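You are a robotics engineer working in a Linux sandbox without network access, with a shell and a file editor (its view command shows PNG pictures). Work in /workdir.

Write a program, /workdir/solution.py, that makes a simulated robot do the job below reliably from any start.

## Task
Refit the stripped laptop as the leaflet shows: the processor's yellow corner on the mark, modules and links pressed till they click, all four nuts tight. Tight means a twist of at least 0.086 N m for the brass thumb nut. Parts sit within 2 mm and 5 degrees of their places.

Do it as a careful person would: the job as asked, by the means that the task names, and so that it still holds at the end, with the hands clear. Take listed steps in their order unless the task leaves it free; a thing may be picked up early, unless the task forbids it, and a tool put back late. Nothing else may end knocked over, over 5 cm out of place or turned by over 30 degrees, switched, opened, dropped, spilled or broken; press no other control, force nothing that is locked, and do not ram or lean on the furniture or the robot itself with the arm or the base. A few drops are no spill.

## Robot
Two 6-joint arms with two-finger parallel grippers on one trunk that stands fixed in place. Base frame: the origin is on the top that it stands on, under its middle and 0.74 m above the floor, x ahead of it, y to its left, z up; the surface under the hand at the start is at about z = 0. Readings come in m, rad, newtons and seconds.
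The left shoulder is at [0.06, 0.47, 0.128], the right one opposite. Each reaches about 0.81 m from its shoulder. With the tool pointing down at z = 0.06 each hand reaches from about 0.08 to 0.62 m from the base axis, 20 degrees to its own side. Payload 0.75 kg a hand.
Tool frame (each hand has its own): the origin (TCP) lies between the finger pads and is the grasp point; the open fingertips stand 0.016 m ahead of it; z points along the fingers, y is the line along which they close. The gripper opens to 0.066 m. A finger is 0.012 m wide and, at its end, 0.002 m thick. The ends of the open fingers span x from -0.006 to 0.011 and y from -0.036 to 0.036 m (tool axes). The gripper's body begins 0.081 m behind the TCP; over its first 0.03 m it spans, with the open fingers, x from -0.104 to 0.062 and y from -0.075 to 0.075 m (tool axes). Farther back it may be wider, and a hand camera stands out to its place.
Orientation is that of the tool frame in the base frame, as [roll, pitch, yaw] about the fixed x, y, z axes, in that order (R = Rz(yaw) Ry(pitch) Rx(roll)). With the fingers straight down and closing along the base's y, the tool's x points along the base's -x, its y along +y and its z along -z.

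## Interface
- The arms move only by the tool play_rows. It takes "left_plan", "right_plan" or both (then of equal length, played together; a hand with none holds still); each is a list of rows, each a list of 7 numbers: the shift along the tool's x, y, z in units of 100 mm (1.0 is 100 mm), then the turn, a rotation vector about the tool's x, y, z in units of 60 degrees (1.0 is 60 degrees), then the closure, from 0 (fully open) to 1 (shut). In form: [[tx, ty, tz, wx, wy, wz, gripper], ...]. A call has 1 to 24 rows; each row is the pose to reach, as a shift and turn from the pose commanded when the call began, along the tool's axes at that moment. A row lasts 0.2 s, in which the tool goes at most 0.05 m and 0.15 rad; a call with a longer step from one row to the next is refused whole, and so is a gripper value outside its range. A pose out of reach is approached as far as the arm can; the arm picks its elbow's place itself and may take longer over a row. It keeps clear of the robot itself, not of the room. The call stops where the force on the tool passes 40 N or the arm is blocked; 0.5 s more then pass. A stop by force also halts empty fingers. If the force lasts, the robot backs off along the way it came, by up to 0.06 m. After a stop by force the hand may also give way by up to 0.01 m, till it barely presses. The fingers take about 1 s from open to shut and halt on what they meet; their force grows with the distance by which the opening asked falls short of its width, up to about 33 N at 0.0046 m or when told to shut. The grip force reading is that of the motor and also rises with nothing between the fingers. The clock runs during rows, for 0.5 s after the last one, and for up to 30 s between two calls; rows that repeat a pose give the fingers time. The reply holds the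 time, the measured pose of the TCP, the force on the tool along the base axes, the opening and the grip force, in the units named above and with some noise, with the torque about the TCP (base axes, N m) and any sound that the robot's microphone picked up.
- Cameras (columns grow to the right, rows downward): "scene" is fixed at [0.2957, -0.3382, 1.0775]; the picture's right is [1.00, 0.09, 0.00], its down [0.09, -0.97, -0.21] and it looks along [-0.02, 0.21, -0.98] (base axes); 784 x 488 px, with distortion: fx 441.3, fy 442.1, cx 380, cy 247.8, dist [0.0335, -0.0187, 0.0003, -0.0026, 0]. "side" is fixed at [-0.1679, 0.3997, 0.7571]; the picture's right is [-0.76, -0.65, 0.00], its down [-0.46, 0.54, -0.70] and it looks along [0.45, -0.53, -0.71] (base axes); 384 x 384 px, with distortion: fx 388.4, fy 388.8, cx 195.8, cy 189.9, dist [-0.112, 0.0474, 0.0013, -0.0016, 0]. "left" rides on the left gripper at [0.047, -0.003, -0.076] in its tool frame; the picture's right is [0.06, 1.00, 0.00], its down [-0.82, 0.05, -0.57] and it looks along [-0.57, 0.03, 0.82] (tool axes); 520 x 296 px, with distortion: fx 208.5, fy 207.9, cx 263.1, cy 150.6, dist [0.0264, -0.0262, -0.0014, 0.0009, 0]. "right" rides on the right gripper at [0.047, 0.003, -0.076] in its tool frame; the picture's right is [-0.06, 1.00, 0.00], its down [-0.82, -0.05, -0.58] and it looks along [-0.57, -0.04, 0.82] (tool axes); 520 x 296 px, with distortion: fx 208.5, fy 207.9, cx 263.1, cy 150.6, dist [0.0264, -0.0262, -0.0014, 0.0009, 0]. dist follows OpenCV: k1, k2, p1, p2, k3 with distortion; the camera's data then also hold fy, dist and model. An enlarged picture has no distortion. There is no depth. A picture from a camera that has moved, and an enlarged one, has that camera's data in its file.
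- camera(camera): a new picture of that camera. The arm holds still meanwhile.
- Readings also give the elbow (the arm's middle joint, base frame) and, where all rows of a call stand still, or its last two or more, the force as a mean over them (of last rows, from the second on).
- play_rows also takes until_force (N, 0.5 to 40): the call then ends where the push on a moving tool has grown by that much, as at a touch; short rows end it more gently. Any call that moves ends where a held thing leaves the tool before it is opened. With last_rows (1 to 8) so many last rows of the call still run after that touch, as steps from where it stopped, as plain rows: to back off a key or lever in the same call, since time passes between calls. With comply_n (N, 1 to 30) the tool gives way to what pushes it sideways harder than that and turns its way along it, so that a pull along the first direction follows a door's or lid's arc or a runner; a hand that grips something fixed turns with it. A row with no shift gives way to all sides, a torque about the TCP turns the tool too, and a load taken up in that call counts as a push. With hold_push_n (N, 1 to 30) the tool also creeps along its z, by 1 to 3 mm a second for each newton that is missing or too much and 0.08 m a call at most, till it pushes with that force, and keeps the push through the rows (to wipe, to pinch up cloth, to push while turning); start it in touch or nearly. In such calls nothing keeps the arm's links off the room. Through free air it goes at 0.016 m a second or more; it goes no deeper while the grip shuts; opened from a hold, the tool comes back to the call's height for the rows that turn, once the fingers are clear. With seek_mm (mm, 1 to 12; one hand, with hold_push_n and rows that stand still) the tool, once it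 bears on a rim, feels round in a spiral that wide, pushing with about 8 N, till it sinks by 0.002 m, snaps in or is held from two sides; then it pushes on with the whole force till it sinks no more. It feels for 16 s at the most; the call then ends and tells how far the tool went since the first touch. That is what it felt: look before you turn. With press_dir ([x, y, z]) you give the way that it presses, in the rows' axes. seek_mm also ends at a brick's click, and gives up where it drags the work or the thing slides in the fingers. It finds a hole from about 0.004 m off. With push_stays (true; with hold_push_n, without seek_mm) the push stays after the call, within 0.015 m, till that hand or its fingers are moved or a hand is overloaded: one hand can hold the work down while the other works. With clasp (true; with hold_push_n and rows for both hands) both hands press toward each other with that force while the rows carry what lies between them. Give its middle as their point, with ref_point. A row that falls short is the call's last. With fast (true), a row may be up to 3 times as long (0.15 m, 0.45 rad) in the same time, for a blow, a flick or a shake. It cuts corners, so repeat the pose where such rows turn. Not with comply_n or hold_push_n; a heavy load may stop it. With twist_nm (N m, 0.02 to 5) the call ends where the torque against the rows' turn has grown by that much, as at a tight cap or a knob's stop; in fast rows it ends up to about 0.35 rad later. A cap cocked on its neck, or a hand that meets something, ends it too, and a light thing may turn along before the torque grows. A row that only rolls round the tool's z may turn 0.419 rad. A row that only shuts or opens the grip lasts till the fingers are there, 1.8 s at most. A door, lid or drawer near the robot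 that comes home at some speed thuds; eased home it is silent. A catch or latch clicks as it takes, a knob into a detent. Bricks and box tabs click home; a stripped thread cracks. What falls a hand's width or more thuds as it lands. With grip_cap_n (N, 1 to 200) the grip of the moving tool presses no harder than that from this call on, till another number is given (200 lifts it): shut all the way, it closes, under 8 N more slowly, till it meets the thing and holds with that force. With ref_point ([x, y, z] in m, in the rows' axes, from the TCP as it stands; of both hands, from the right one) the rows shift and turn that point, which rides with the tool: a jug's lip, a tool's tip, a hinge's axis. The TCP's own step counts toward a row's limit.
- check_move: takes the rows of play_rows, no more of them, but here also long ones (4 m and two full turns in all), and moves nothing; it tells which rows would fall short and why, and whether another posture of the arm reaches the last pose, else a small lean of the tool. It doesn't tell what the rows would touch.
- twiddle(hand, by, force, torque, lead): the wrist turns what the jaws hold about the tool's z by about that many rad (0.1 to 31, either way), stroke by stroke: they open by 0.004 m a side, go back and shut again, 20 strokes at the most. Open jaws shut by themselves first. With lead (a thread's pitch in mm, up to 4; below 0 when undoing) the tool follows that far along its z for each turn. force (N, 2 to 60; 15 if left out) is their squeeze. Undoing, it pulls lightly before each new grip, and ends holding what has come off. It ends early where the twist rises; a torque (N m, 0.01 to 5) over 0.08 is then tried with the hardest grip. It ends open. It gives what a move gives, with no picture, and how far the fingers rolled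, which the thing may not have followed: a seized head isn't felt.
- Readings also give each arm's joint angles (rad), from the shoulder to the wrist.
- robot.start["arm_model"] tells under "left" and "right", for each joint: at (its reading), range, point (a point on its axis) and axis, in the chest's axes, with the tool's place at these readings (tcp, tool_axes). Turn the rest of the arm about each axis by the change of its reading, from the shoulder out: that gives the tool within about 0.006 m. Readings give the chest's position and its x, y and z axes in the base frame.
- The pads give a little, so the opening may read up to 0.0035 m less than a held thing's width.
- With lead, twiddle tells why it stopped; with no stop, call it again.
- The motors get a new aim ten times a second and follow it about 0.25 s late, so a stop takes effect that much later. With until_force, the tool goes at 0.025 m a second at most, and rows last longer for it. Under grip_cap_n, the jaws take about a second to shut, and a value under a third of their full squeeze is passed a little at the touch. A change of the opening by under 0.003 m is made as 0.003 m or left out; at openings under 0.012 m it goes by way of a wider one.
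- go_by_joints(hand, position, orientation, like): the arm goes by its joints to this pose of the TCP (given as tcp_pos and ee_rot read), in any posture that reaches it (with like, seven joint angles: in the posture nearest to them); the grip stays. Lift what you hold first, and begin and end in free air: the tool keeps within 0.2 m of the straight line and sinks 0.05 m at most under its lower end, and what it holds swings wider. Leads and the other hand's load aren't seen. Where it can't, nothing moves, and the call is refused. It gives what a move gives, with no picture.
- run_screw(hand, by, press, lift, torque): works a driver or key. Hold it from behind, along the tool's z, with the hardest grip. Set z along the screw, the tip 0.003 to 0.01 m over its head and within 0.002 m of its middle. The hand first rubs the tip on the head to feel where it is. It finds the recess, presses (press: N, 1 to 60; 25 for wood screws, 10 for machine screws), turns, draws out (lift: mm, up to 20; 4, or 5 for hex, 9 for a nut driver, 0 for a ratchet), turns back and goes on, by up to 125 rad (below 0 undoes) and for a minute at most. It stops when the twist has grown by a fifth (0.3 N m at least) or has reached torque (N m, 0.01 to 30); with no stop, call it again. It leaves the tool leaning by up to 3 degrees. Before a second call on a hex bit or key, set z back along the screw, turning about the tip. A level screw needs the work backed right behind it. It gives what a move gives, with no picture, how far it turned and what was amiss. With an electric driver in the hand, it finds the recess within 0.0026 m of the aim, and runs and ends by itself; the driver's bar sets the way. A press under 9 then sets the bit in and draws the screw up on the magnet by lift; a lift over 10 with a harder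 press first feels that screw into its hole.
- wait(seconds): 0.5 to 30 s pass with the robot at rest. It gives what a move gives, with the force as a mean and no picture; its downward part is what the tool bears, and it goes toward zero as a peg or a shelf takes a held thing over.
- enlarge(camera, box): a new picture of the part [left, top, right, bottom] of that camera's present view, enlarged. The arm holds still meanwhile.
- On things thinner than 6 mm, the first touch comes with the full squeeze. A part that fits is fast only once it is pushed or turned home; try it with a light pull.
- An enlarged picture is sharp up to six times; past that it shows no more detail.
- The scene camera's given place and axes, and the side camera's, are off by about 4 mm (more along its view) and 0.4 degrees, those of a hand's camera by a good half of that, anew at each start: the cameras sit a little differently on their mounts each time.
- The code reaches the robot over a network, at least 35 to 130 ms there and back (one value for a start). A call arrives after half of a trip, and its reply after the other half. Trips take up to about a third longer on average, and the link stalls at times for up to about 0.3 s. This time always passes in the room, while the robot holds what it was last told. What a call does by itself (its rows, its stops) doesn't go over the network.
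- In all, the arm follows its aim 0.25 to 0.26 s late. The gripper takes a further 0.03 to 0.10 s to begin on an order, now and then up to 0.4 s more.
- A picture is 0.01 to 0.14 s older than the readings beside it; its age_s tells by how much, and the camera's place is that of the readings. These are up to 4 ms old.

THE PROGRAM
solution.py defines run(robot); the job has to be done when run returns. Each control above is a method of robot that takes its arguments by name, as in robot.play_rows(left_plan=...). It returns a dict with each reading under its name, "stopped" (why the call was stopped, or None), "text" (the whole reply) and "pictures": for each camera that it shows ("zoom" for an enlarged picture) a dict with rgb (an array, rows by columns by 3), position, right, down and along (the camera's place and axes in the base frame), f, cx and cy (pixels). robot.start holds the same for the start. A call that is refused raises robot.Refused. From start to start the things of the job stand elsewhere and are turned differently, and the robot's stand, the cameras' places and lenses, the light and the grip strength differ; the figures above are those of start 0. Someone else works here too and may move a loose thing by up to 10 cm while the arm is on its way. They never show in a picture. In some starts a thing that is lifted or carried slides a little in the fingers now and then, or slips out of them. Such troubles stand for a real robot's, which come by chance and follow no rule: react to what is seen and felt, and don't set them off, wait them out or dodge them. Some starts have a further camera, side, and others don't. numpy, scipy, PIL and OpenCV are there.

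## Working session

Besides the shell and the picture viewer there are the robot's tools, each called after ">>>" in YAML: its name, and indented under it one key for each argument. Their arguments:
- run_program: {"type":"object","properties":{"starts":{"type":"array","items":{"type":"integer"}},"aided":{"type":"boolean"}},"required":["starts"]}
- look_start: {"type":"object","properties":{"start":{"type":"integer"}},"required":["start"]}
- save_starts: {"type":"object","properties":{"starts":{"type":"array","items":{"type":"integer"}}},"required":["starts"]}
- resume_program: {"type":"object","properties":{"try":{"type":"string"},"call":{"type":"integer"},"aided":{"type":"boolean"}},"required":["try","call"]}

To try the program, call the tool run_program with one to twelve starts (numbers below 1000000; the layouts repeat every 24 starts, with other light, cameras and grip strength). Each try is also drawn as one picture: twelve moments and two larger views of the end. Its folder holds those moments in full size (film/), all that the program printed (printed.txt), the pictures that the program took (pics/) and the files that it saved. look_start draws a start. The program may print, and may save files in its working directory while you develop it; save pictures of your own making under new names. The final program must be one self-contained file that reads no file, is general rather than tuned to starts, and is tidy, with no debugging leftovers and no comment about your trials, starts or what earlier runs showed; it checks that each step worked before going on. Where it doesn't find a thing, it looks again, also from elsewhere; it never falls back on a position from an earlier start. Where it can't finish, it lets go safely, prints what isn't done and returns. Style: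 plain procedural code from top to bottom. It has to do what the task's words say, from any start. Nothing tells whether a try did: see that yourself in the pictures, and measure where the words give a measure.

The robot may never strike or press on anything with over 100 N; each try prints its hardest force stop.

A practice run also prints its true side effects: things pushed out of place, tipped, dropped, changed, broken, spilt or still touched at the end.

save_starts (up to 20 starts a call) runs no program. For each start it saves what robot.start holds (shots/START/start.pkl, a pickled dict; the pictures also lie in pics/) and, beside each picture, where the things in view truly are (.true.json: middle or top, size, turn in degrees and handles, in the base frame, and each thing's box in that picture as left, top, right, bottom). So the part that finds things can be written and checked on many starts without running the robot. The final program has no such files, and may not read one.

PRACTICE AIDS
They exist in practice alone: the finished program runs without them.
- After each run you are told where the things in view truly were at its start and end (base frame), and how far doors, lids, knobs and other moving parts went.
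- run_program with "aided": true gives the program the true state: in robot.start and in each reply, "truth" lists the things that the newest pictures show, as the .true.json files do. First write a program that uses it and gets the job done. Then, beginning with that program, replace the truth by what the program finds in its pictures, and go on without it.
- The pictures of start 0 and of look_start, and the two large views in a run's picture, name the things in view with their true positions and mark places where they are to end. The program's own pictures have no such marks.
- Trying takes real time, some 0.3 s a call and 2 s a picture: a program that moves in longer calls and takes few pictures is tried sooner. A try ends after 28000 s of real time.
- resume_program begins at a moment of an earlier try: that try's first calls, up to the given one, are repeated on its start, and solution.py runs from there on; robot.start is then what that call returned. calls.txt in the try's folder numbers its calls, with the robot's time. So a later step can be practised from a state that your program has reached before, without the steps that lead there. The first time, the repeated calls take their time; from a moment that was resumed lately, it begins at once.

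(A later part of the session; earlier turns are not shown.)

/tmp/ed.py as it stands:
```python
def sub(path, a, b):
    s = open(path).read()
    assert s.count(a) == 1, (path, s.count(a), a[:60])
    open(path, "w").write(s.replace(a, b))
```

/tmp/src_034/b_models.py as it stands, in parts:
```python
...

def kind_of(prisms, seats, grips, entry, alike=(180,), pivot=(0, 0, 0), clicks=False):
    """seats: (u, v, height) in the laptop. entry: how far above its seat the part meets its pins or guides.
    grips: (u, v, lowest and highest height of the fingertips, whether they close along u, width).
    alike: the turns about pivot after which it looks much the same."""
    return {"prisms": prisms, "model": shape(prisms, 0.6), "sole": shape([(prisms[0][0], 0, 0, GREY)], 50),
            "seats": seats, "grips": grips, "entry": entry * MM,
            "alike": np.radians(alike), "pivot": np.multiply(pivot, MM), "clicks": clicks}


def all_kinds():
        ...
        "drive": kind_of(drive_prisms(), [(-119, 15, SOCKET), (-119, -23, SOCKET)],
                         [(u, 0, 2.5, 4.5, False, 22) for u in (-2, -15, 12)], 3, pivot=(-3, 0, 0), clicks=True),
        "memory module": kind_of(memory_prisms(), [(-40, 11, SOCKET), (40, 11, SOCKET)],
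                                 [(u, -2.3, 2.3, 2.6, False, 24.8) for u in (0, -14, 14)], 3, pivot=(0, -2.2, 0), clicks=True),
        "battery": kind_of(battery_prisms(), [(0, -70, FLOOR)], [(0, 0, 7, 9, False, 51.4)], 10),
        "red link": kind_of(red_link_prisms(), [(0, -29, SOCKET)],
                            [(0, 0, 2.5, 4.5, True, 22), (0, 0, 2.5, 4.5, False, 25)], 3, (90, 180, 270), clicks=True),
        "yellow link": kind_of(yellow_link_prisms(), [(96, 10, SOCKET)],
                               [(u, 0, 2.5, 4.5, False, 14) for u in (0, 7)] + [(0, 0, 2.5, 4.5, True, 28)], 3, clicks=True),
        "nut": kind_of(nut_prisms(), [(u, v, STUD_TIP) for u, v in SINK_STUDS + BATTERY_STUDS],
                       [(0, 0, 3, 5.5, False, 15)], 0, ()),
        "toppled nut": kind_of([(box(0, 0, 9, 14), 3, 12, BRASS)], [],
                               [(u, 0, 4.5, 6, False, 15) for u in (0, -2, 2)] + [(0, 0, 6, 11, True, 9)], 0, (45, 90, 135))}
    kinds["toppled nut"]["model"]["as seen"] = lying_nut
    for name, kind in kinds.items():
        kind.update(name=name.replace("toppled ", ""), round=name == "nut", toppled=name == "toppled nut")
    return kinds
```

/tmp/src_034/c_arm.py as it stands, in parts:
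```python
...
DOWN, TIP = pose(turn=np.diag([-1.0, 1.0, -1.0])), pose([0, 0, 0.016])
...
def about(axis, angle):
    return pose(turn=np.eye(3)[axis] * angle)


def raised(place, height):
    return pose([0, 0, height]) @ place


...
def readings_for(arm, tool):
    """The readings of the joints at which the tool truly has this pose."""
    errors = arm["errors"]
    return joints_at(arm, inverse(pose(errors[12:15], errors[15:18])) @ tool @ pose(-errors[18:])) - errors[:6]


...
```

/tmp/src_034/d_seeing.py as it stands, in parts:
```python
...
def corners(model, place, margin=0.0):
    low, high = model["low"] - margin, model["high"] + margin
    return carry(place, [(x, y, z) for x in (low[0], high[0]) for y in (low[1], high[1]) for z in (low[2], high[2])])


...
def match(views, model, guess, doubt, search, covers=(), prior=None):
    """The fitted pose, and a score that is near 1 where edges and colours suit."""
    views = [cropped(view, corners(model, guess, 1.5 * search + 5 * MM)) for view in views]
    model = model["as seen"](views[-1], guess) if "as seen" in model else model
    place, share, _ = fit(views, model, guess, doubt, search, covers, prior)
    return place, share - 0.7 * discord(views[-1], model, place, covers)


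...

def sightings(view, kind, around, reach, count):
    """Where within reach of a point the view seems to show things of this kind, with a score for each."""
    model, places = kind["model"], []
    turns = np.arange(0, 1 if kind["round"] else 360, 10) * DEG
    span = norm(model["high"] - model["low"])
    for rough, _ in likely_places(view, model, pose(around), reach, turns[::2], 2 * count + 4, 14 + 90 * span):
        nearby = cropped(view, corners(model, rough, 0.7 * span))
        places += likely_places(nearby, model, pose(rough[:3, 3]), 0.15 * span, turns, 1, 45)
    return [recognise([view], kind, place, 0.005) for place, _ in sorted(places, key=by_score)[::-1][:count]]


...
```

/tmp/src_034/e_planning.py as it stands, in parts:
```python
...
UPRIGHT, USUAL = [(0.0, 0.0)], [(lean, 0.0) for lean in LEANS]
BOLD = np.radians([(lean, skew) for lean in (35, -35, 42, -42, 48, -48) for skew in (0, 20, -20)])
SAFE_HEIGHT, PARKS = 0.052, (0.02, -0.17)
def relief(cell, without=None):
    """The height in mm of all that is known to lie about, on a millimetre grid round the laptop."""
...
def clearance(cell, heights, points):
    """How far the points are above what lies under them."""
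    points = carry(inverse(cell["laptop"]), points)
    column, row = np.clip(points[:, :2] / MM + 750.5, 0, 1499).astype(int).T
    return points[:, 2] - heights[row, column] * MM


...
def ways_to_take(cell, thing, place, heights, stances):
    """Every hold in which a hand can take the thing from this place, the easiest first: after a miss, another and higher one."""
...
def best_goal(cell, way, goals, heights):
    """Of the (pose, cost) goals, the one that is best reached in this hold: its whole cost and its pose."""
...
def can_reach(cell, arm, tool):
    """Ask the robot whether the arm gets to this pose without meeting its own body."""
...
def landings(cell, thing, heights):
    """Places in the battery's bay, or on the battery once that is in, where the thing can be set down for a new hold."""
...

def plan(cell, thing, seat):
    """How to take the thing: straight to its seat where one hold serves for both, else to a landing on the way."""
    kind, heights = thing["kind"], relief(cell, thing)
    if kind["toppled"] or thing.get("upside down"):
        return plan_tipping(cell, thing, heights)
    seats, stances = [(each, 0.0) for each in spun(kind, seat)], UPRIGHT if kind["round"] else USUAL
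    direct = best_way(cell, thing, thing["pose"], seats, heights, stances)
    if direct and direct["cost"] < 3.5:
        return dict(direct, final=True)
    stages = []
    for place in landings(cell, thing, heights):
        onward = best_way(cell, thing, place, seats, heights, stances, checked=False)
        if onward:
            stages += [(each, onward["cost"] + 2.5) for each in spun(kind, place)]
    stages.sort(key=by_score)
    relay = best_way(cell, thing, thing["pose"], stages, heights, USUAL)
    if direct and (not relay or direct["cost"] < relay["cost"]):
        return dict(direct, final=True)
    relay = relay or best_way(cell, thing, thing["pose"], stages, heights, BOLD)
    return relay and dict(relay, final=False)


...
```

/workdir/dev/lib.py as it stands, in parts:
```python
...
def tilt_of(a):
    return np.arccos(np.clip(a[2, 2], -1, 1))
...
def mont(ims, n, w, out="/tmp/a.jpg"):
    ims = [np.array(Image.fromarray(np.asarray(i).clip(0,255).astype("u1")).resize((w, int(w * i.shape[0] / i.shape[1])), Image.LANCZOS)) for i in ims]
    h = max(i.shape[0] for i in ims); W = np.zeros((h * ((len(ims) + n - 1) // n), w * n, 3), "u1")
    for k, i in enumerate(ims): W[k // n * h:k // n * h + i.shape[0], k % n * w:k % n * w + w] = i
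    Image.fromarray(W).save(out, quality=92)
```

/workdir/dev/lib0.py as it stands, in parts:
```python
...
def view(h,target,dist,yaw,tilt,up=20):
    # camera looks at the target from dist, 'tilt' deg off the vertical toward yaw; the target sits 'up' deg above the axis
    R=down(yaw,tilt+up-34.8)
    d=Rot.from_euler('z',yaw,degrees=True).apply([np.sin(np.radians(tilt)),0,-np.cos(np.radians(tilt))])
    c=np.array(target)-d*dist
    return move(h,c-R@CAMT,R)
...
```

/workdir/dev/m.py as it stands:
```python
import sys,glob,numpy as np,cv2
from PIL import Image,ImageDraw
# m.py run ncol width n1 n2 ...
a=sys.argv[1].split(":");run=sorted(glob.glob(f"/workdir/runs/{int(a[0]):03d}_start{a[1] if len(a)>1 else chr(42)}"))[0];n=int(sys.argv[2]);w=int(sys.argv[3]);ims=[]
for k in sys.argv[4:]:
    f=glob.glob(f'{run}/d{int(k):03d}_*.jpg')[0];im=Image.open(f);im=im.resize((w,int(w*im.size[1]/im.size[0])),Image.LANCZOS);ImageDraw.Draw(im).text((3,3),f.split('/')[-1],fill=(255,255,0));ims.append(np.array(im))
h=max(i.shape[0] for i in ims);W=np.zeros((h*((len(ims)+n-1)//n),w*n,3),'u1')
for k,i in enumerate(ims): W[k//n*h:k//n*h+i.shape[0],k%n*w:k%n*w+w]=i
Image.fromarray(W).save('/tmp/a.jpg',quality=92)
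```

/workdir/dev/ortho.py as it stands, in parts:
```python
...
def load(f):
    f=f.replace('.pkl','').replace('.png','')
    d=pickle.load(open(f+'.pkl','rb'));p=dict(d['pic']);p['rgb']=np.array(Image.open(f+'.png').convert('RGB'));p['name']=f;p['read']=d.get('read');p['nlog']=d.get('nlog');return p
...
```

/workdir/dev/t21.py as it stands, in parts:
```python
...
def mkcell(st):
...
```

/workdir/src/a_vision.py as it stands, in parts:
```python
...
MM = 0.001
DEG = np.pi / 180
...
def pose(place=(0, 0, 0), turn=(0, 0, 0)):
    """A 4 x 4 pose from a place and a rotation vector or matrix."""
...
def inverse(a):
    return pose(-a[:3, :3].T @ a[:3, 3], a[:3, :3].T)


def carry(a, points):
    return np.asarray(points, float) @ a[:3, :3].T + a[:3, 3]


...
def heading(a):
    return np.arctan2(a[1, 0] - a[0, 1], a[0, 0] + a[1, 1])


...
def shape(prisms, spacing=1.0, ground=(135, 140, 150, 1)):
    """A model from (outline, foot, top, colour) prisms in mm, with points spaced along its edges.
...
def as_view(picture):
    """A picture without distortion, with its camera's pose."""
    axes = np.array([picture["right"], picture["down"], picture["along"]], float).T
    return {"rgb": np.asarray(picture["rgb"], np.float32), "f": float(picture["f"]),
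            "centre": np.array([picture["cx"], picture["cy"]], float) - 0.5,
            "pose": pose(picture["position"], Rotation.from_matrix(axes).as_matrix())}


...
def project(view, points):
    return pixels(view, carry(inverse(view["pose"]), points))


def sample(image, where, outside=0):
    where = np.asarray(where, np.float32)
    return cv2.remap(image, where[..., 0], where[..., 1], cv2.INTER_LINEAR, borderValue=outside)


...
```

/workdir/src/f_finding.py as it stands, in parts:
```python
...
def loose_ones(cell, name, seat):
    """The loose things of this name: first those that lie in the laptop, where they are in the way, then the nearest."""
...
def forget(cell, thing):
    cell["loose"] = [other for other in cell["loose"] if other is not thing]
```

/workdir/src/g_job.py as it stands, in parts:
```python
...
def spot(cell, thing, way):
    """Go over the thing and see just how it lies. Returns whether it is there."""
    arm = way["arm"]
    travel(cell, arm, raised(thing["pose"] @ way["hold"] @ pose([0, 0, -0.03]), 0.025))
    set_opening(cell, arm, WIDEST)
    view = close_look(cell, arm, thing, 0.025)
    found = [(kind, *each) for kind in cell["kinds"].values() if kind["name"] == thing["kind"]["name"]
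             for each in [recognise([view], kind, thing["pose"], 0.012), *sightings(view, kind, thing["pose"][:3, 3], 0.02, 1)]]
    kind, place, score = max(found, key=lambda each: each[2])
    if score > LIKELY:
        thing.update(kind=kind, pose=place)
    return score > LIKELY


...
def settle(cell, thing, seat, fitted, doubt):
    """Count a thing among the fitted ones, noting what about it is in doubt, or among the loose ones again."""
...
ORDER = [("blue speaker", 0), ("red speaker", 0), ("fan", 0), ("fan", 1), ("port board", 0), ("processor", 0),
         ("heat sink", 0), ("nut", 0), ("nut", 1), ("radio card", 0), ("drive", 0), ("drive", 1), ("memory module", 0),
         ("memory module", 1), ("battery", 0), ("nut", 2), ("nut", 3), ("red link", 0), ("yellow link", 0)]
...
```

```bash
cd /workdir && cat > dev/t84.py <<'E'
exec(open("dev/lib.py").read())
K=all_kinds(); k=K["yellow link"]
S=MM*np.array([(4.7,v,8) for v in np.linspace(-1,1,5)])
def light(v,at): return sample(v["rgb"],project(v,carry(at,S))[None]).sum()/15
for tag in ("ryellowlink","yellowlink"):
  out=[]
  for f in sorted(glob.glob(f"runs/027_*/d*_{tag}.pkl")+glob.glob(f"runs/029_*/d*_{tag}.pkl")+glob.glob(f"runs/031_*/d*_{tag}.pkl")):
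    d=pickle.load(open(f,"rb")); v=dict(d["view"],rgb=d["view"]["rgb"].astype(np.float32)); T=d["T"]
    s=match([v],k["model"],T,[.001]*3+[.005]*3,.001)[1]
    if s>0.35:
        a,b=light(v,T),light(v,T@about(2,np.pi)); out.append((b-a)/max(a,b))
        if out[-1]<0.15: print(f,round(s,2),round(a),round(b))
  print(tag,np.sort(100*np.array(out)).round().astype(int))
import json
for f in ("2041","2045"):
    j=json.load(open(f"runs/034_start94/pics/{f}_zoom.json")); j["rgb"]=np.array(Image.open(f"runs/034_start94/pics/{f}_zoom.png").convert("RGB")); v=as_view(j)
    T,s=max(sightings(v,k,np.array([.483,-.49,0]),0.04,2),key=by_score)
    print(f,s,T[:3,3]/MM,heading(T)/DEG,light(v,T),light(v,T@about(2,np.pi)))
E
python dev/t84.py
```

```text
runs/029_start57/d259_ryellowlink.pkl 0.7 147 79
ryellowlink [-46  42  43  47  49  52  52  53  53  53  54  54  54  54  55  56  60  63  64  64  64  64  65  70  71  72  73  74  75  78  79  79  84]
runs/029_start57/d260_yellowlink.pkl 0.55 150 57
runs/029_start57/d265_yellowlink.pkl 0.48 102 31
runs/029_start57/d266_yellowlink.pkl 0.48 102 31
runs/029_start57/d269_yellowlink.pkl 0.49 107 36
runs/029_start57/d270_yellowlink.pkl 0.49 107 36
yellowlink [-70 -70 -66 -66 -62  56  58  58  60  61  61  61  62  62  63  63  64  64  65  65  65  65  65  65  66  66  66  67  67  68  68  68  68  68  68  68  68  69  69  69  69  70  70  70  70  70  70  71  71
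  71  71  71  71  71  72  72  72  72  72  72  72  72  72  72  72  72  72  72  72  72  72  72  72  72  72  72  72  72  72  72  72  72  72  72  72  72  72  73  73  73  73  73  73  73  73  73  73  73
  73  73  74  74  74  74  74  74  74  74  74  74  74  74  74  74  74  74  74  74  74  74  74  74  74  75  75  75  75  75  75  75  75  76  76  76  76  76  76  76  77  77  77  77  77  77  77  77  78
  78  78  78  78  78  78  78  78  78  79  79  79  79  79  79  80  80  80  80  80  80  80  80  80  81  81  81  81  81  81  82  83  83  83  83  83  88  88]
2041 0.5752641547091892 [ 484.9 -489.5    0.6] -13.197310493959005 113.11419 47.52103
2045 0.6914462050902002 [ 485.4 -489.1    0.6] 166.37938281241716 28.47754 98.90078
```

```bash
cd /workdir && cat > /tmp/e4.py <<'E'
exec(open("/tmp/ed.py").read())
p="/workdir/src/b_models.py"
sub(p,'''def kind_of(prisms, seats, grips, entry, alike=(180,), pivot=(0, 0, 0), clicks=False):''','''def kind_of(prisms, seats, grips, entry, alike=(180,), pivot=(0, 0, 0), clicks=False, ink=()):''')
sub(p,'''    alike: the turns about pivot after which it looks much the same."""''','''    alike: the turns about pivot after which it looks much the same. ink: points of its print that are blank at its other end."""''')
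sub(p,'''"pivot": np.multiply(pivot, MM), "clicks": clicks}''','''"pivot": np.multiply(pivot, MM), "clicks": clicks, "ink": np.multiply(ink, MM)}''')
sub(p,'''+ [(0, 0, 2.5, 4.5, True, 28)], 3, clicks=True),''','''+ [(0, 0, 2.5, 4.5, True, 28)], 3, clicks=True,
                               ink=[(4.7, v, 8) for v in np.linspace(-1, 1, 5)]),''')
sub("/workdir/src/d_seeing.py",'''def sightings(view''','''def right_way_round(view, kind, place):
    """The pose, turned end for end where the view has the part's dark print at the other end."""
    def light(at):
        return sample(view["rgb"], project(view, carry(at, kind["ink"]))[None]).sum()

    return min([place, place @ about(2, np.pi)], key=light) if len(kind["ink"]) else place


def sightings(view''')
sub("/workdir/src/g_job.py","thing.update(kind=kind, pose=place)","thing.update(kind=kind, pose=right_way_round(view, kind, place))")
E
python /tmp/e4.py; python - <<'E'
exec(open("dev/lib.py").read())
ims=[]
for s in range(84,96):
    f=sorted(glob.glob(f"runs/034_start{s}/film/11_*.png"))[0]; im=np.array(Image.open(f).convert("RGB")); print(im.shape,end=" ")
    h,w=im.shape[:2]; im=im[int(.3*h):int(.9*h),int(.28*w):int(.72*w)].copy(); cv2.putText(im,str(s),(5,18),0,.6,(255,255,0),2); ims.append(im)
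mont(ims,4,480)
E
```

```text
(400, 640, 3) (400, 640, 3) (400, 640, 3) (400, 640, 3) (400, 640, 3) (400, 640, 3) (400, 640, 3) (400, 640, 3) (400, 640, 3) (400, 640, 3) (400, 640, 3) (400, 640, 3) 
```

View /tmp/a.jpg

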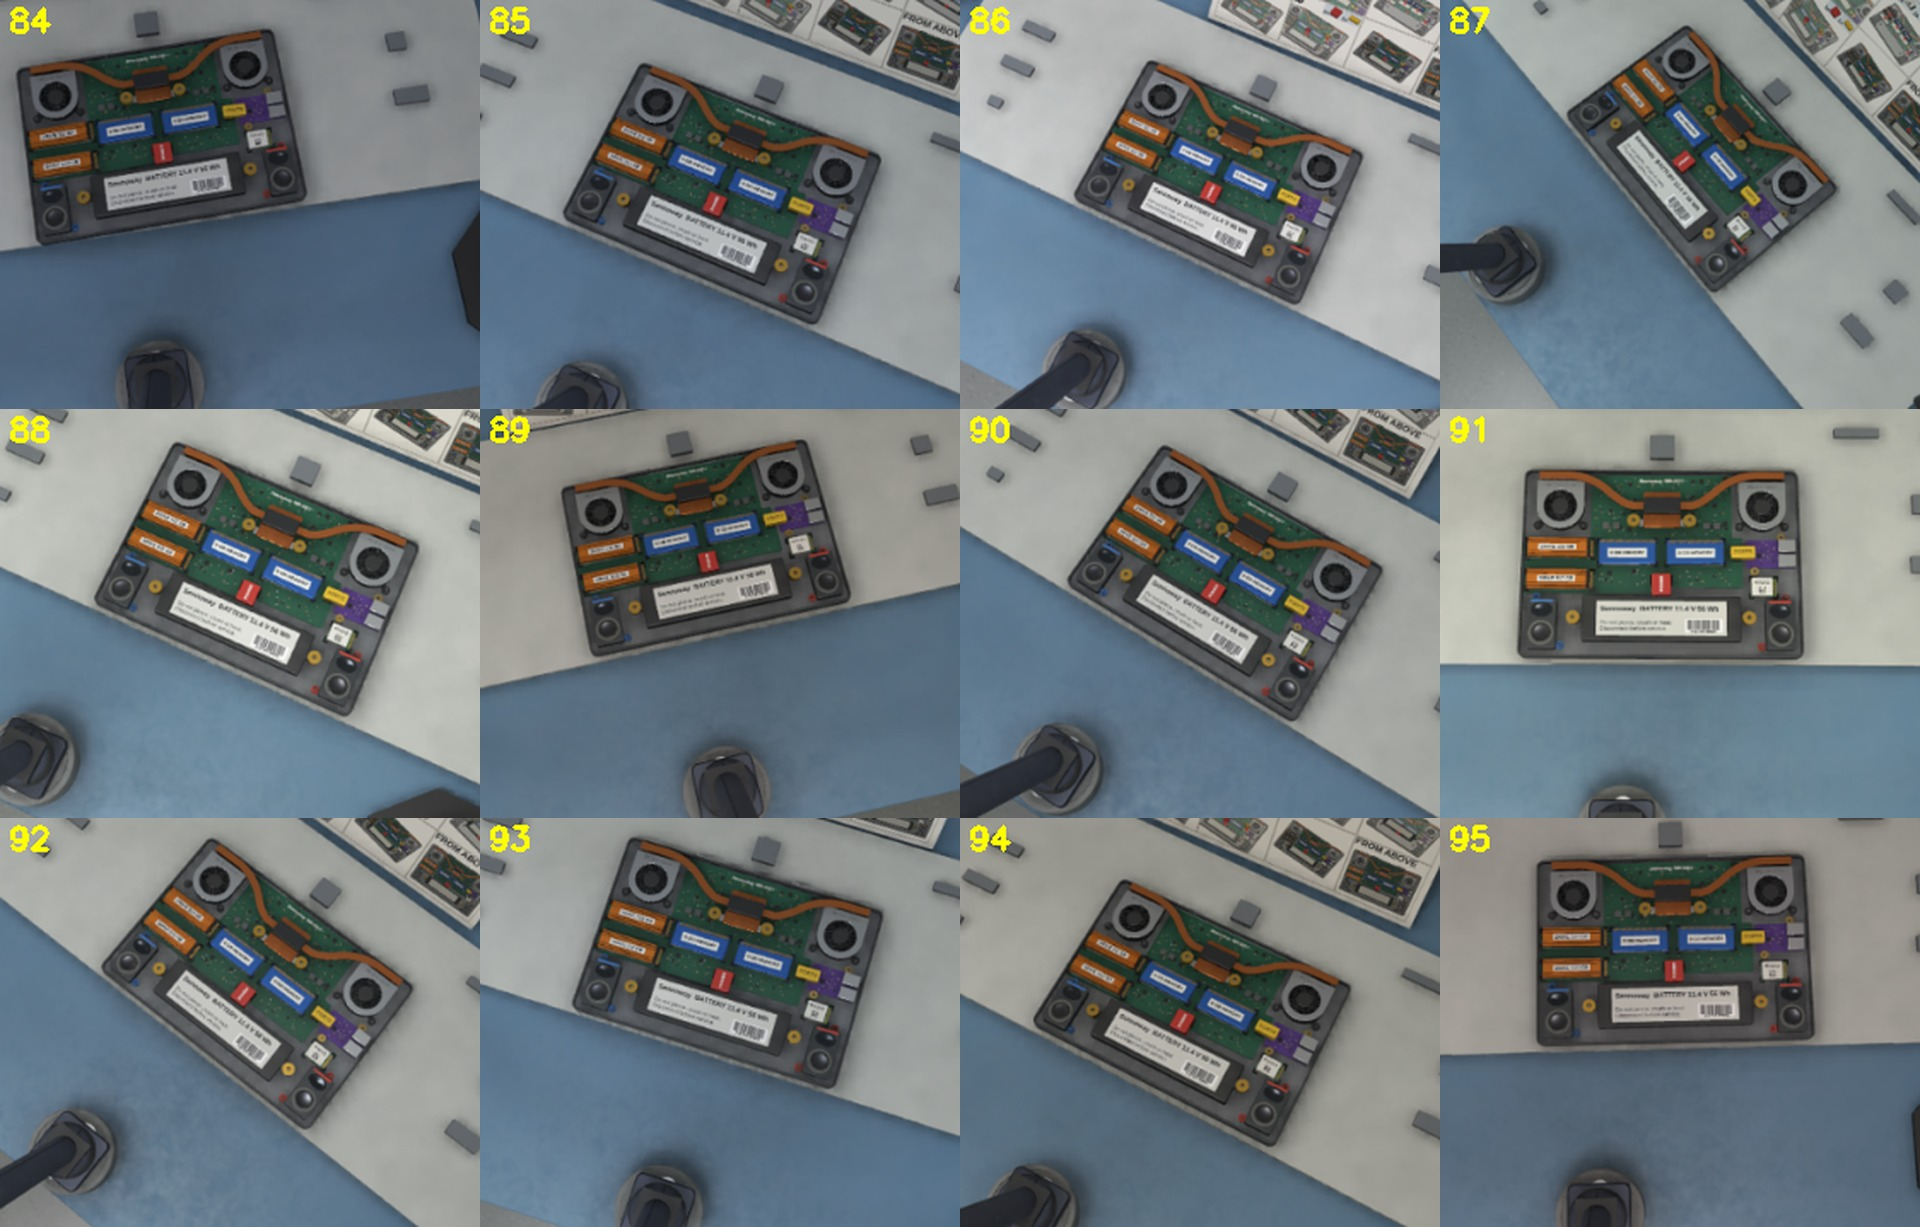

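```bash
cd /workdir; sed -n '/ put -> False/,$p' runs/029_start48/log.txt | awk '$1>=1214' | grep -E "survey|adopt|recognise" | head -12 | cut -c1-170; grep -n "radio" runs/029_start48/printed.txt | head -3; ls runs/029_start48/film
```

```text
1220   1546    survey 3s d167_survey radiocar0.38 radiocar0.36
1235   1554    survey 5s d170_survey radiocar0.39 radiocar0.38 radiocar0.37
1250   1569    survey 5s d173_survey radiocar0.39 radiocar0.38 radiocar0.38
1256   1586    survey 2s d174_survey radiocar0.41 radiocar0.39 radiocar0.38
1260   1592    survey 2s d175_survey radiocar0.41 radiocar0.39 radiocar0.38
1266   1604    survey 2s d176_survey radiocar0.41 radiocar0.41 radiocar0.39
1272   1614    survey 2s d177_survey radiocar0.41 radiocar0.41 radiocar0.39
1276   1620    survey 2s d178_survey radiocar0.41 radiocar0.41 radiocar0.39
1282   1634        adopt radiocard [119.1 -29.8 24.2 h0.1 t0.0] [0.57]
1282   1634    survey 2s d179_survey radiocar0.57 radiocar0.41 radiocar0.41
1289   1642    recognise radiocard [119.4 -31.1 19.4 h0.5 t0.1] s0.27 d [ 0.3 -1.3 -4.8][ 0.  -0.   0.4] d180_rradiocard
1293   1649    survey 2s d181_survey radiocar0.42 radiocar0.35
1:Not done: a radio card is not fitted; a drive is not fitted; a drive is not fitted; a memory module is not fitted; a memory module is not fitted; a battery is not fitted; a nut is not fitted; a nut is not fitted; a red link is not fitted; a yellow link is not fitted
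00_0s.png
01_113s.png
02_277s.png
03_521s.png
04_889s.png
05_1224s.png
06_1870s.png
07_2560s.png
08_3150s.png
09_3682s.png
10_4529s.png
11_5220s.png
```

```bash
cd /workdir && python dev/m.py 29:48 3 620 167 174 175 176 177 178
```

```text
(no output)
```

View /tmp/a.jpg

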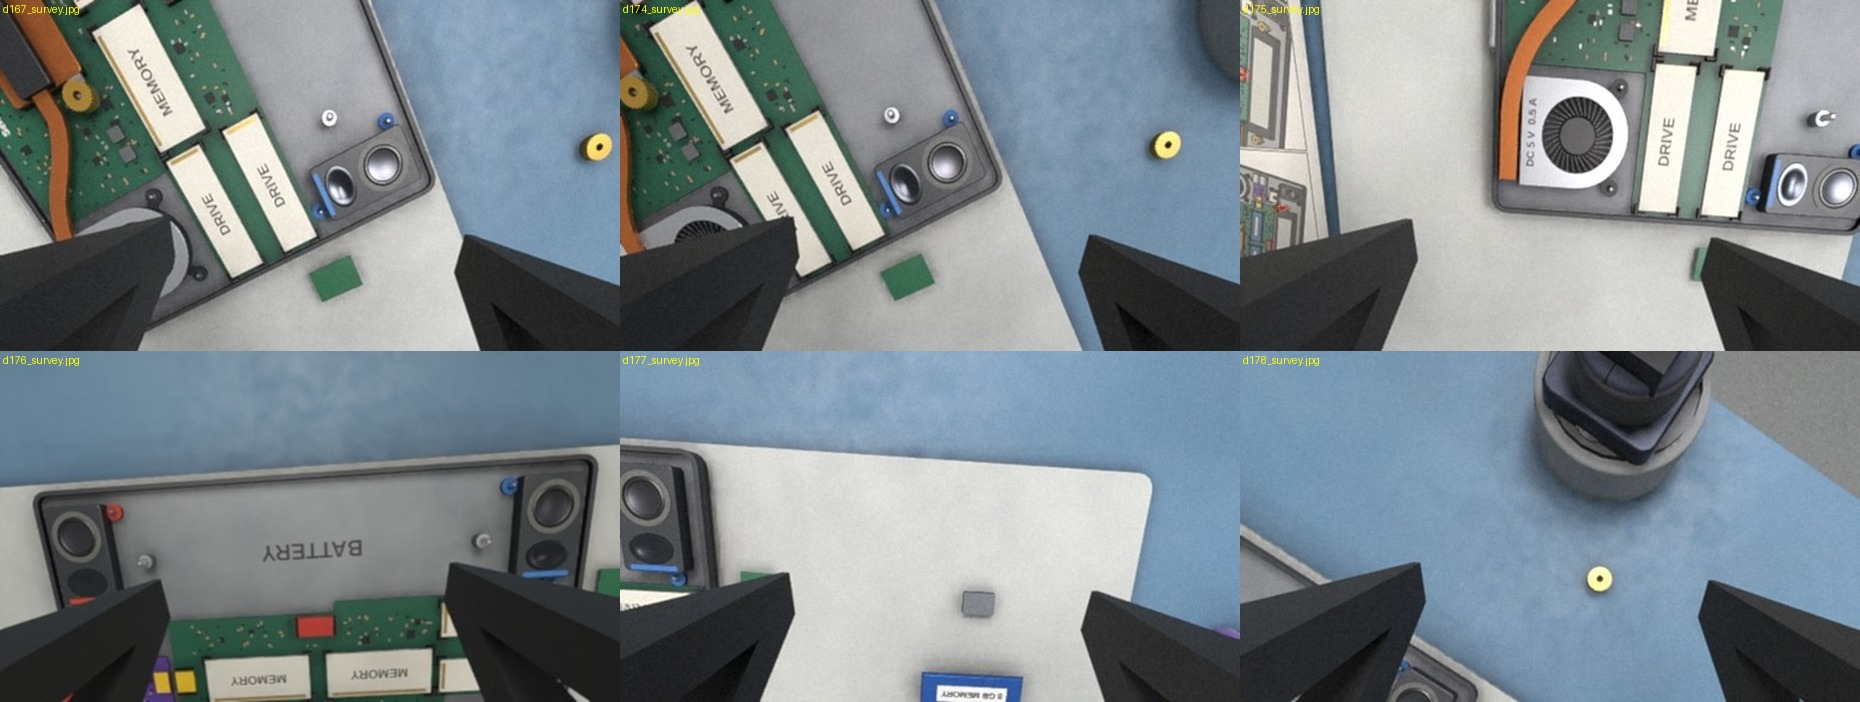

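```bash
cd /workdir && cp -r src /tmp/src_ink && cat > /tmp/e5.py <<'E'
exec(open("/tmp/ed.py").read())
p="/workdir/src/b_models.py"
sub(p,'''        kind.update(name=name.replace("toppled ", ""), round=name == "nut", toppled=name == "toppled nut")
    return kinds
''','''        kind.update(name=name.replace("toppled ", ""), round=name == "nut", toppled=name == "toppled nut", overturned=False)
    return kinds


def overturned(kind):
    """The kind of a small flat part that lies on its face: a plain slab, to be taken across its shorter side."""
    (outline, _, thick, colour), top = kind["prisms"][0], kind["model"]["high"][2] / MM
    size = np.ptp(outline, axis=0)
    grips = [(0, 0, top - 3, top - 2, size[0] < size[1], size.min())]
    return {**kind, **kind_of([(outline, top - thick, top, colour)], [], grips, 0, (90,)), "overturned": True}
''')
p="/workdir/src/e_planning.py"
sub(p,'''def plan(cell, thing, seat):''','''def plan_turning_over(cell, thing, heights):
    """How to turn over a part that lies on its face: the hand swings it well past upright and lets it go over a landing."""
    spots, best = landings(cell, thing, heights), {"cost": np.inf}
    for way in ways_to_take(cell, thing, thing["pose"], heights, STEEP):
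        goals = []
        for angle, drop in product((125, 118, 110), (2, 10, 18, 26)):
            swung = pose(turn=-np.sign(way["lean"]) * angle * DEG * way["hold"][:3, 1])
            rise = drop * MM - corners(thing["kind"]["model"], swung)[:, 2].min()
            goals += [(raised(spot @ swung, rise), 0.12 * (125 - angle) + 0.1 * drop) for spot in spots]
        cost, goal = best_goal(cell, way, sorted(goals, key=by_score), heights)
        if way["cost"] + cost < best["cost"] and all(can_reach(cell, way["arm"], at @ way["hold"]) for at in (thing["pose"], goal)):
            best = dict(way, cost=way["cost"] + cost, goal=goal, final=False, swung=True)
    return best if best["cost"] < np.inf else None


def plan(cell, thing, seat):''')
sub(p,'''BOLD = np''','''STEEP = np.radians([(lean, 0) for lean in (35, -35, 42, -42, 48, -48)])
BOLD = np''')
E
python /tmp/e5.py; cat > dev/t85.py <<'E'
exec(open("/workdir/dev/t21.py").read().split("if __name__")[0])
rng=np.random.default_rng(int(sys.argv[1]))
for n in sys.argv[2:]:
  for rep in range(8):
    st=int(rng.integers(24)); cell=mkcell(st)
    for m,k in ORDER:
        if m==n: break
        seat=cell['laptop']@pose(np.array(K[m]['seats'][k])*MM)
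        th=(loose_ones(cell,m,seat)+[None])[0]
        if th: forget(cell,th)
        if m=='nut': seat[2,3]=0.0298
        settle(cell,dict(kind=K[m]),seat,True,None)
    seat=cell['laptop']@pose(np.array(K[n]['seats'][0])*MM); th=loose_ones(cell,n,seat)[0]; base=th["pose"]; th["kind"]=overturned(K[n]); H=relief(cell,th)
    for _ in range(500):
        s=rng.uniform(); T=pose([*(s*base[:2,3]+(1-s)*seat[:2,3]+rng.normal(0,.04,2)),0],[0,0,rng.uniform(0,6.3)])
        under=-clearance(cell,H,carry(T,th["kind"]["model"]["points"]*[1.1,1.1,0]))
        if np.ptp(under)<0.5*MM: break
    th["pose"]=raised(T,under.max()); t0=time.time(); w=plan_turning_over(cell,th,H)
    L=inverse(cell["laptop"]); s=f"{n} {st} at {((L@th['pose'])[:3,3]/MM).round()} h{heading(L@th['pose'])/DEG:.0f}"
    if w:
        tool=w["goal"]@w["hold"]; low=corners(th["kind"]["model"],w["goal"])[:,2].min()
        s+=f" {w['arm']['hand']} lean {w['lean']/DEG:.0f} cost {w['cost']:.1f} angle {tilt_of(w['goal'])/DEG:.0f} low {low/MM:.0f} tip {((L@tool@TIP)[:3,3]/MM).round()} q {readings_for(w['arm'],tool).round(1)}"
    print(s,f"{time.time()-t0:.1f}s",flush=True)
E
(python dev/t85.py 1 "radio card" processor "memory module" > /tmp/o1 2>&1 &) ; python dev/t85.py 2 drive "red link" "yellow link"; sleep 5; cat /tmp/o1
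```

```text
drive 20 at [175. 153.   8.] h-84 right lean -48 cost 6.3 angle 110 low 27 tip [ 73. -70.  59.] q [0.8 0.1 2.5 2.  0.8 0.5] 0.4s
drive 6 at [122. 166.   8.] h49 right lean -48 cost 4.9 angle 110 low 27 tip [ 73. -70.  59.] q [0.6 0.  2.6 1.9 0.9 0.5] 0.4s
drive 15 at [167. 157.   8.] h121 0.0s
drive 13 at [240. 154.   8.] h-117 right lean -48 cost 5.4 angle 110 low 27 tip [ 73. -70.  59.] q [0.8 0.1 2.5 2.  0.8 0.5] 0.6s
drive 10 at [104. 160.   8.] h-4 right lean 42 cost 3.9 angle 110 low 19 tip [ 71. -70.  55.] q [ 0.3  0.1  2.7  1.7  1.1 -2.8] 0.9s
drive 7 at [154. 156.   8.] h-12 right lean 42 cost 4.3 angle 110 low 19 tip [ 71. -70.  55.] q [ 0.6  0.1  2.6  2.   1.  -2.8] 0.9s
drive 5 at [-25. 137.   8.] h178 right lean 35 cost 5.9 angle 110 low 19 tip [ 72. -70.  54.] q [ 0.7  0.3  2.6  2.2  1.1 -2.9] 0.9s
drive 5 at [243.  85.   8.] h-5 right lean 42 cost 4.8 angle 110 low 19 tip [ 71. -70.  55.] q [ 0.7  0.2  2.5  2.1  0.9 -2.8] 0.8s
red link 20 at [211. 315.   0.] h-54 0.0s
red link 6 at [188.  21.   8.] h-32 right lean 42 cost 4.5 angle 110 low 48 tip [  4. -66.  59.] q [ 0.6  0.5  1.9  1.2  1.4 -2.4] 3.0s
red link 20 at [118.  67.  29.] h69 right lean 48 cost 4.4 angle 110 low 32 tip [ 39. -66.  43.] q [ 0.7  0.5  1.9  1.2  1.3 -2.3] 3.3s
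red link 22 at [135. 137.   8.] h147 right lean 35 cost 5.3 angle 110 low 56 tip [ 40. -65.  67.] q [ 0.6  0.6  1.9  1.3  1.5 -2.4] 1.9s
red link 15 at [187. -93.   8.] h-170 right lean 35 cost 5.5 angle 110 low 56 tip [ 40. -65.  67.] q [ 0.6  0.6  1.9  1.3  1.5 -2.4] 1.1s
red link 4 at [199.  40.   8.] h98 right lean 42 cost 4.7 angle 110 low 48 tip [  4. -66.  59.] q [ 0.7  0.6  1.8  1.2  1.3 -2.3] 3.3s
red link 10 at [ 358. -142.    0.] h36 0.0s
red link 7 at [329. -59.   8.] h175 right lean 42 cost 4.7 angle 110 low 48 tip [  4. -66.  59.] q [ 0.6  0.5  1.9  1.2  1.4 -2.4] 0.8s
yellow link 1 at [282. -71.   8.] h61 right lean 42 cost 4.7 angle 110 low 48 tip [  4. -66.  60.] q [ 0.7  0.6  1.8  1.2  1.4 -2.3] 2.6s
yellow link 3 at [215. 137.   8.] h-73 0.0s
yellow link 0 at [240.   8.   8.] h-42 right lean 35 cost 5.1 angle 110 low 56 tip [-61. -66.  68.] q [ 0.6  0.6  1.9  1.3  1.5 -2.4] 3.1s
yellow link 7 at [223. 179.   8.] h137 right lean 42 cost 5.8 angle 110 low 48 tip [  4. -66.  60.] q [ 0.6  0.5  1.9  1.2  1.4 -2.4] 1.8s
yellow link 9 at [376.  74.   8.] h-32 right lean 48 cost 3.5 angle 110 low 32 tip [ 39. -66.  44.] q [ 0.7  0.5  1.9  1.2  1.3 -2.3] 3.7s
yellow link 19 at [200.  76.   8.] h51 right lean 42 cost 4.6 angle 110 low 48 tip [  4. -66.  60.] q [ 0.7  0.6  1.8  1.2  1.4 -2.3] 3.2s
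yellow link 17 at [213. 108.   8.] h-74 0.0s
yellow link 7 at [219. 165.   8.] h142 right lean 42 cost 5.4 angle 110 low 48 tip [  4. -66.  60.] q [ 0.6  0.5  1.9  1.2  1.4 -2.4] 1.9s
radio card 11 at [-256.  -23.    8.] h-157 left lean 42 cost 7.6 angle 110 low 43 tip [ -2. -68.  56.] q [-0.9  0.7  1.5 -1.3  1.3  2.1] 1.3s
radio card 12 at [-259.  -54.    8.] h138 left lean 42 cost 5.4 angle 110 low 43 tip [ -2. -68.  56.] q [-0.9  0.7  1.5 -1.3  1.3  2.1] 3.4s
radio card 9 at [-182.   -8.    8.] h-79 left lean 42 cost 16.6 angle 110 low 43 tip [ -3. -67.  56.] q [-0.9  0.7  1.5 -1.3  1.3  2.1] 3.3s
radio card 9 at [-262.  -85.    8.] h93 left lean 42 cost 5.3 angle 110 low 43 tip [ -2. -68.  56.] q [-0.9  0.7  1.5 -1.3  1.3  2.1] 1.9s
radio card 20 at [-212.  -79.    8.] h168 left lean 42 cost 5.5 angle 110 low 43 tip [ -2. -68.  56.] q [-0.9  0.7  1.5 -1.3  1.3  2.1] 4.1s
radio card 15 at [-309.  -53.    8.] h7 left lean 48 cost 5.0 angle 110 low 35 tip [ -2. -68.  48.] q [-0.9  0.7  1.5 -1.2  1.2  2.1] 3.6s
radio card 21 at [-209.  -60.    8.] h-42 left lean 35 cost 8.2 angle 110 low 43 tip [-68. -70.  56.] q [-0.8  0.3  2.5 -2.3  1.1  2.9] 2.6s
radio card 5 at [-260.   14.    8.] h161 left lean 42 cost 5.4 angle 110 low 43 tip [ -2. -68.  56.] q [-0.9  0.7  1.5 -1.3  1.3  2.1] 2.9s
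processor 18 at [239. 107.   8.] h-134 right lean 42 cost 5.4 angle 110 low 43 tip [  2. -68.  60.] q [ 0.7  0.6  1.8  1.3  1.3 -2.3] 2.1s
processor 23 at [363.  13.   8.] h-108 right lean 35 cost 7.4 angle 110 low 43 tip [ 67. -70.  60.] q [ 0.5  0.2  2.7  2.   1.2 -2.9] 1.0s
processor 13 at [283.  66.   8.] h61 right lean 42 cost 5.4 angle 110 low 43 tip [  2. -68.  60.] q [ 0.7  0.6  1.8  1.3  1.3 -2.3] 2.3s
processor 8 at [262.  72.   8.] h-94 right lean 48 cost 4.1 angle 110 low 27 tip [ 37. -68.  44.] q [ 0.6  0.4  2.   1.1  1.3 -2.4] 2.6s
processor 13 at [231.  90.   8.] h78 right lean 42 cost 5.5 angle 110 low 43 tip [  2. -68.  60.] q [ 0.7  0.6  1.8  1.3  1.3 -2.3] 2.0s
processor 5 at [247.  36.   8.] h174 right lean 42 cost 5.5 angle 110 low 43 tip [  2. -68.  60.] q [ 0.7  0.6  1.8  1.3  1.3 -2.3] 2.0s
processor 2 at [198.  68.   8.] h-88 right lean 42 cost 6.1 angle 110 low 43 tip [  2. -68.  60.] q [ 0.7  0.6  1.8  1.3  1.3 -2.3] 2.0s
processor 20 at [215.  70.   8.] h-67 right lean 35 cost 8.1 angle 110 low 43 tip [ 67. -70.  60.] q [ 0.7  0.3  2.5  2.2  1.1 -2.9] 0.3s
memory module 3 at [-343.  -20.    8.] h-6 left lean 48 cost 4.8 angle 110 low 19 tip [-68. -70.  50.] q [-1.   0.3  2.3 -2.2  0.6  2.6] 1.0s
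memory module 9 at [-218.  -26.    8.] h74 left lean 42 cost 6.1 angle 110 low 19 tip [-68. -70.  50.] q [-0.9  0.3  2.3 -2.3  0.8  2.7] 1.0s
memory module 19 at [-218.    7.    8.] h-170 left lean 42 cost 6.1 angle 110 low 19 tip [-68. -70.  50.] q [-0.9  0.3  2.3 -2.3  0.8  2.7] 0.9s
memory module 3 at [-265.   27.    8.] h138 left lean -48 cost 6.7 angle 110 low 35 tip [-71. -70.  62.] q [-1.   0.2  2.3 -2.1  0.6 -0.6] 0.7s
memory module 3 at [-263.    5.    8.] h-28 left lean 42 cost 5.3 angle 110 low 19 tip [-68. -70.  50.] q [-0.9  0.3  2.3 -2.3  0.8  2.7] 0.7s
memory module 9 at [-249.   39.    8.] h114 left lean -48 cost 6.8 angle 110 low 35 tip [-71. -70.  62.] q [-1.   0.2  2.3 -2.1  0.6 -0.6] 0.7s
memory module 5 at [-267.  -14.    8.] h3 left lean 42 cost 5.5 angle 110 low 19 tip [-68. -70.  50.] q [-0.9  0.3  2.3 -2.3  0.8  2.7] 0.7s
memory module 23 at [-209.    5.    8.] h-180 left lean 42 cost 6.0 angle 110 low 19 tip [ 32. -70.  50.] q [-1.2  0.6  1.8 -2.3  0.5  2.5] 1.0s
```

```bash
cd /workdir && ls && wc -l src/*.py && diff -r /tmp/src_ink src
```

```text
__pycache__
dbg.sh
dev
mk.sh
pics
runs
shots
solution.py
src
start0
tab.py
  335 src/a_vision.py
  206 src/b_models.py
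  214 src/c_arm.py
  172 src/d_seeing.py
  264 src/e_planning.py
  169 src/f_finding.py
  378 src/g_job.py
 1738 total
diff -r /tmp/src_ink/b_models.py src/b_models.py
197c197
<         kind.update(name=name.replace("toppled ", ""), round=name == "nut", toppled=name == "toppled nut")
---
>         kind.update(name=name.replace("toppled ", ""), round=name == "nut", toppled=name == "toppled nut", overturned=False)
198a199,206
> 
> 
> def overturned(kind):
>     """The kind of a small flat part that lies on its face: a plain slab, to be taken across its shorter side."""
>     (outline, _, thick, colour), top = kind["prisms"][0], kind["model"]["high"][2] / MM
>     size = np.ptp(outline, axis=0)
>     grips = [(0, 0, top - 3, top - 2, size[0] < size[1], size.min())]
>     return {**kind, **kind_of([(outline, top - thick, top, colour)], [], grips, 0, (90,)), "overturned": True}
diff -r /tmp/src_ink/e_planning.py src/e_planning.py
7a8
> STEEP = np.radians([(lean, 0) for lean in (35, -35, 42, -42, 48, -48)])
181a183,197
>     return best if best["cost"] < np.inf else None
> 
> 
> def plan_turning_over(cell, thing, heights):
>     """How to turn over a part that lies on its face: the hand swings it well past upright and lets it go over a landing."""
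>     spots, best = landings(cell, thing, heights), {"cost": np.inf}
>     for way in ways_to_take(cell, thing, thing["pose"], heights, STEEP):
>         goals = []
>         for angle, drop in product((125, 118, 110), (2, 10, 18, 26)):
>             swung = pose(turn=-np.sign(way["lean"]) * angle * DEG * way["hold"][:3, 1])
>             rise = drop * MM - corners(thing["kind"]["model"], swung)[:, 2].min()
>             goals += [(raised(spot @ swung, rise), 0.12 * (125 - angle) + 0.1 * drop) for spot in spots]
>         cost, goal = best_goal(cell, way, sorted(goals, key=by_score), heights)
>         if way["cost"] + cost < best["cost"] and all(can_reach(cell, way["arm"], at @ way["hold"]) for at in (thing["pose"], goal)):
>             best = dict(way, cost=way["cost"] + cost, goal=goal, final=False, swung=True)
```

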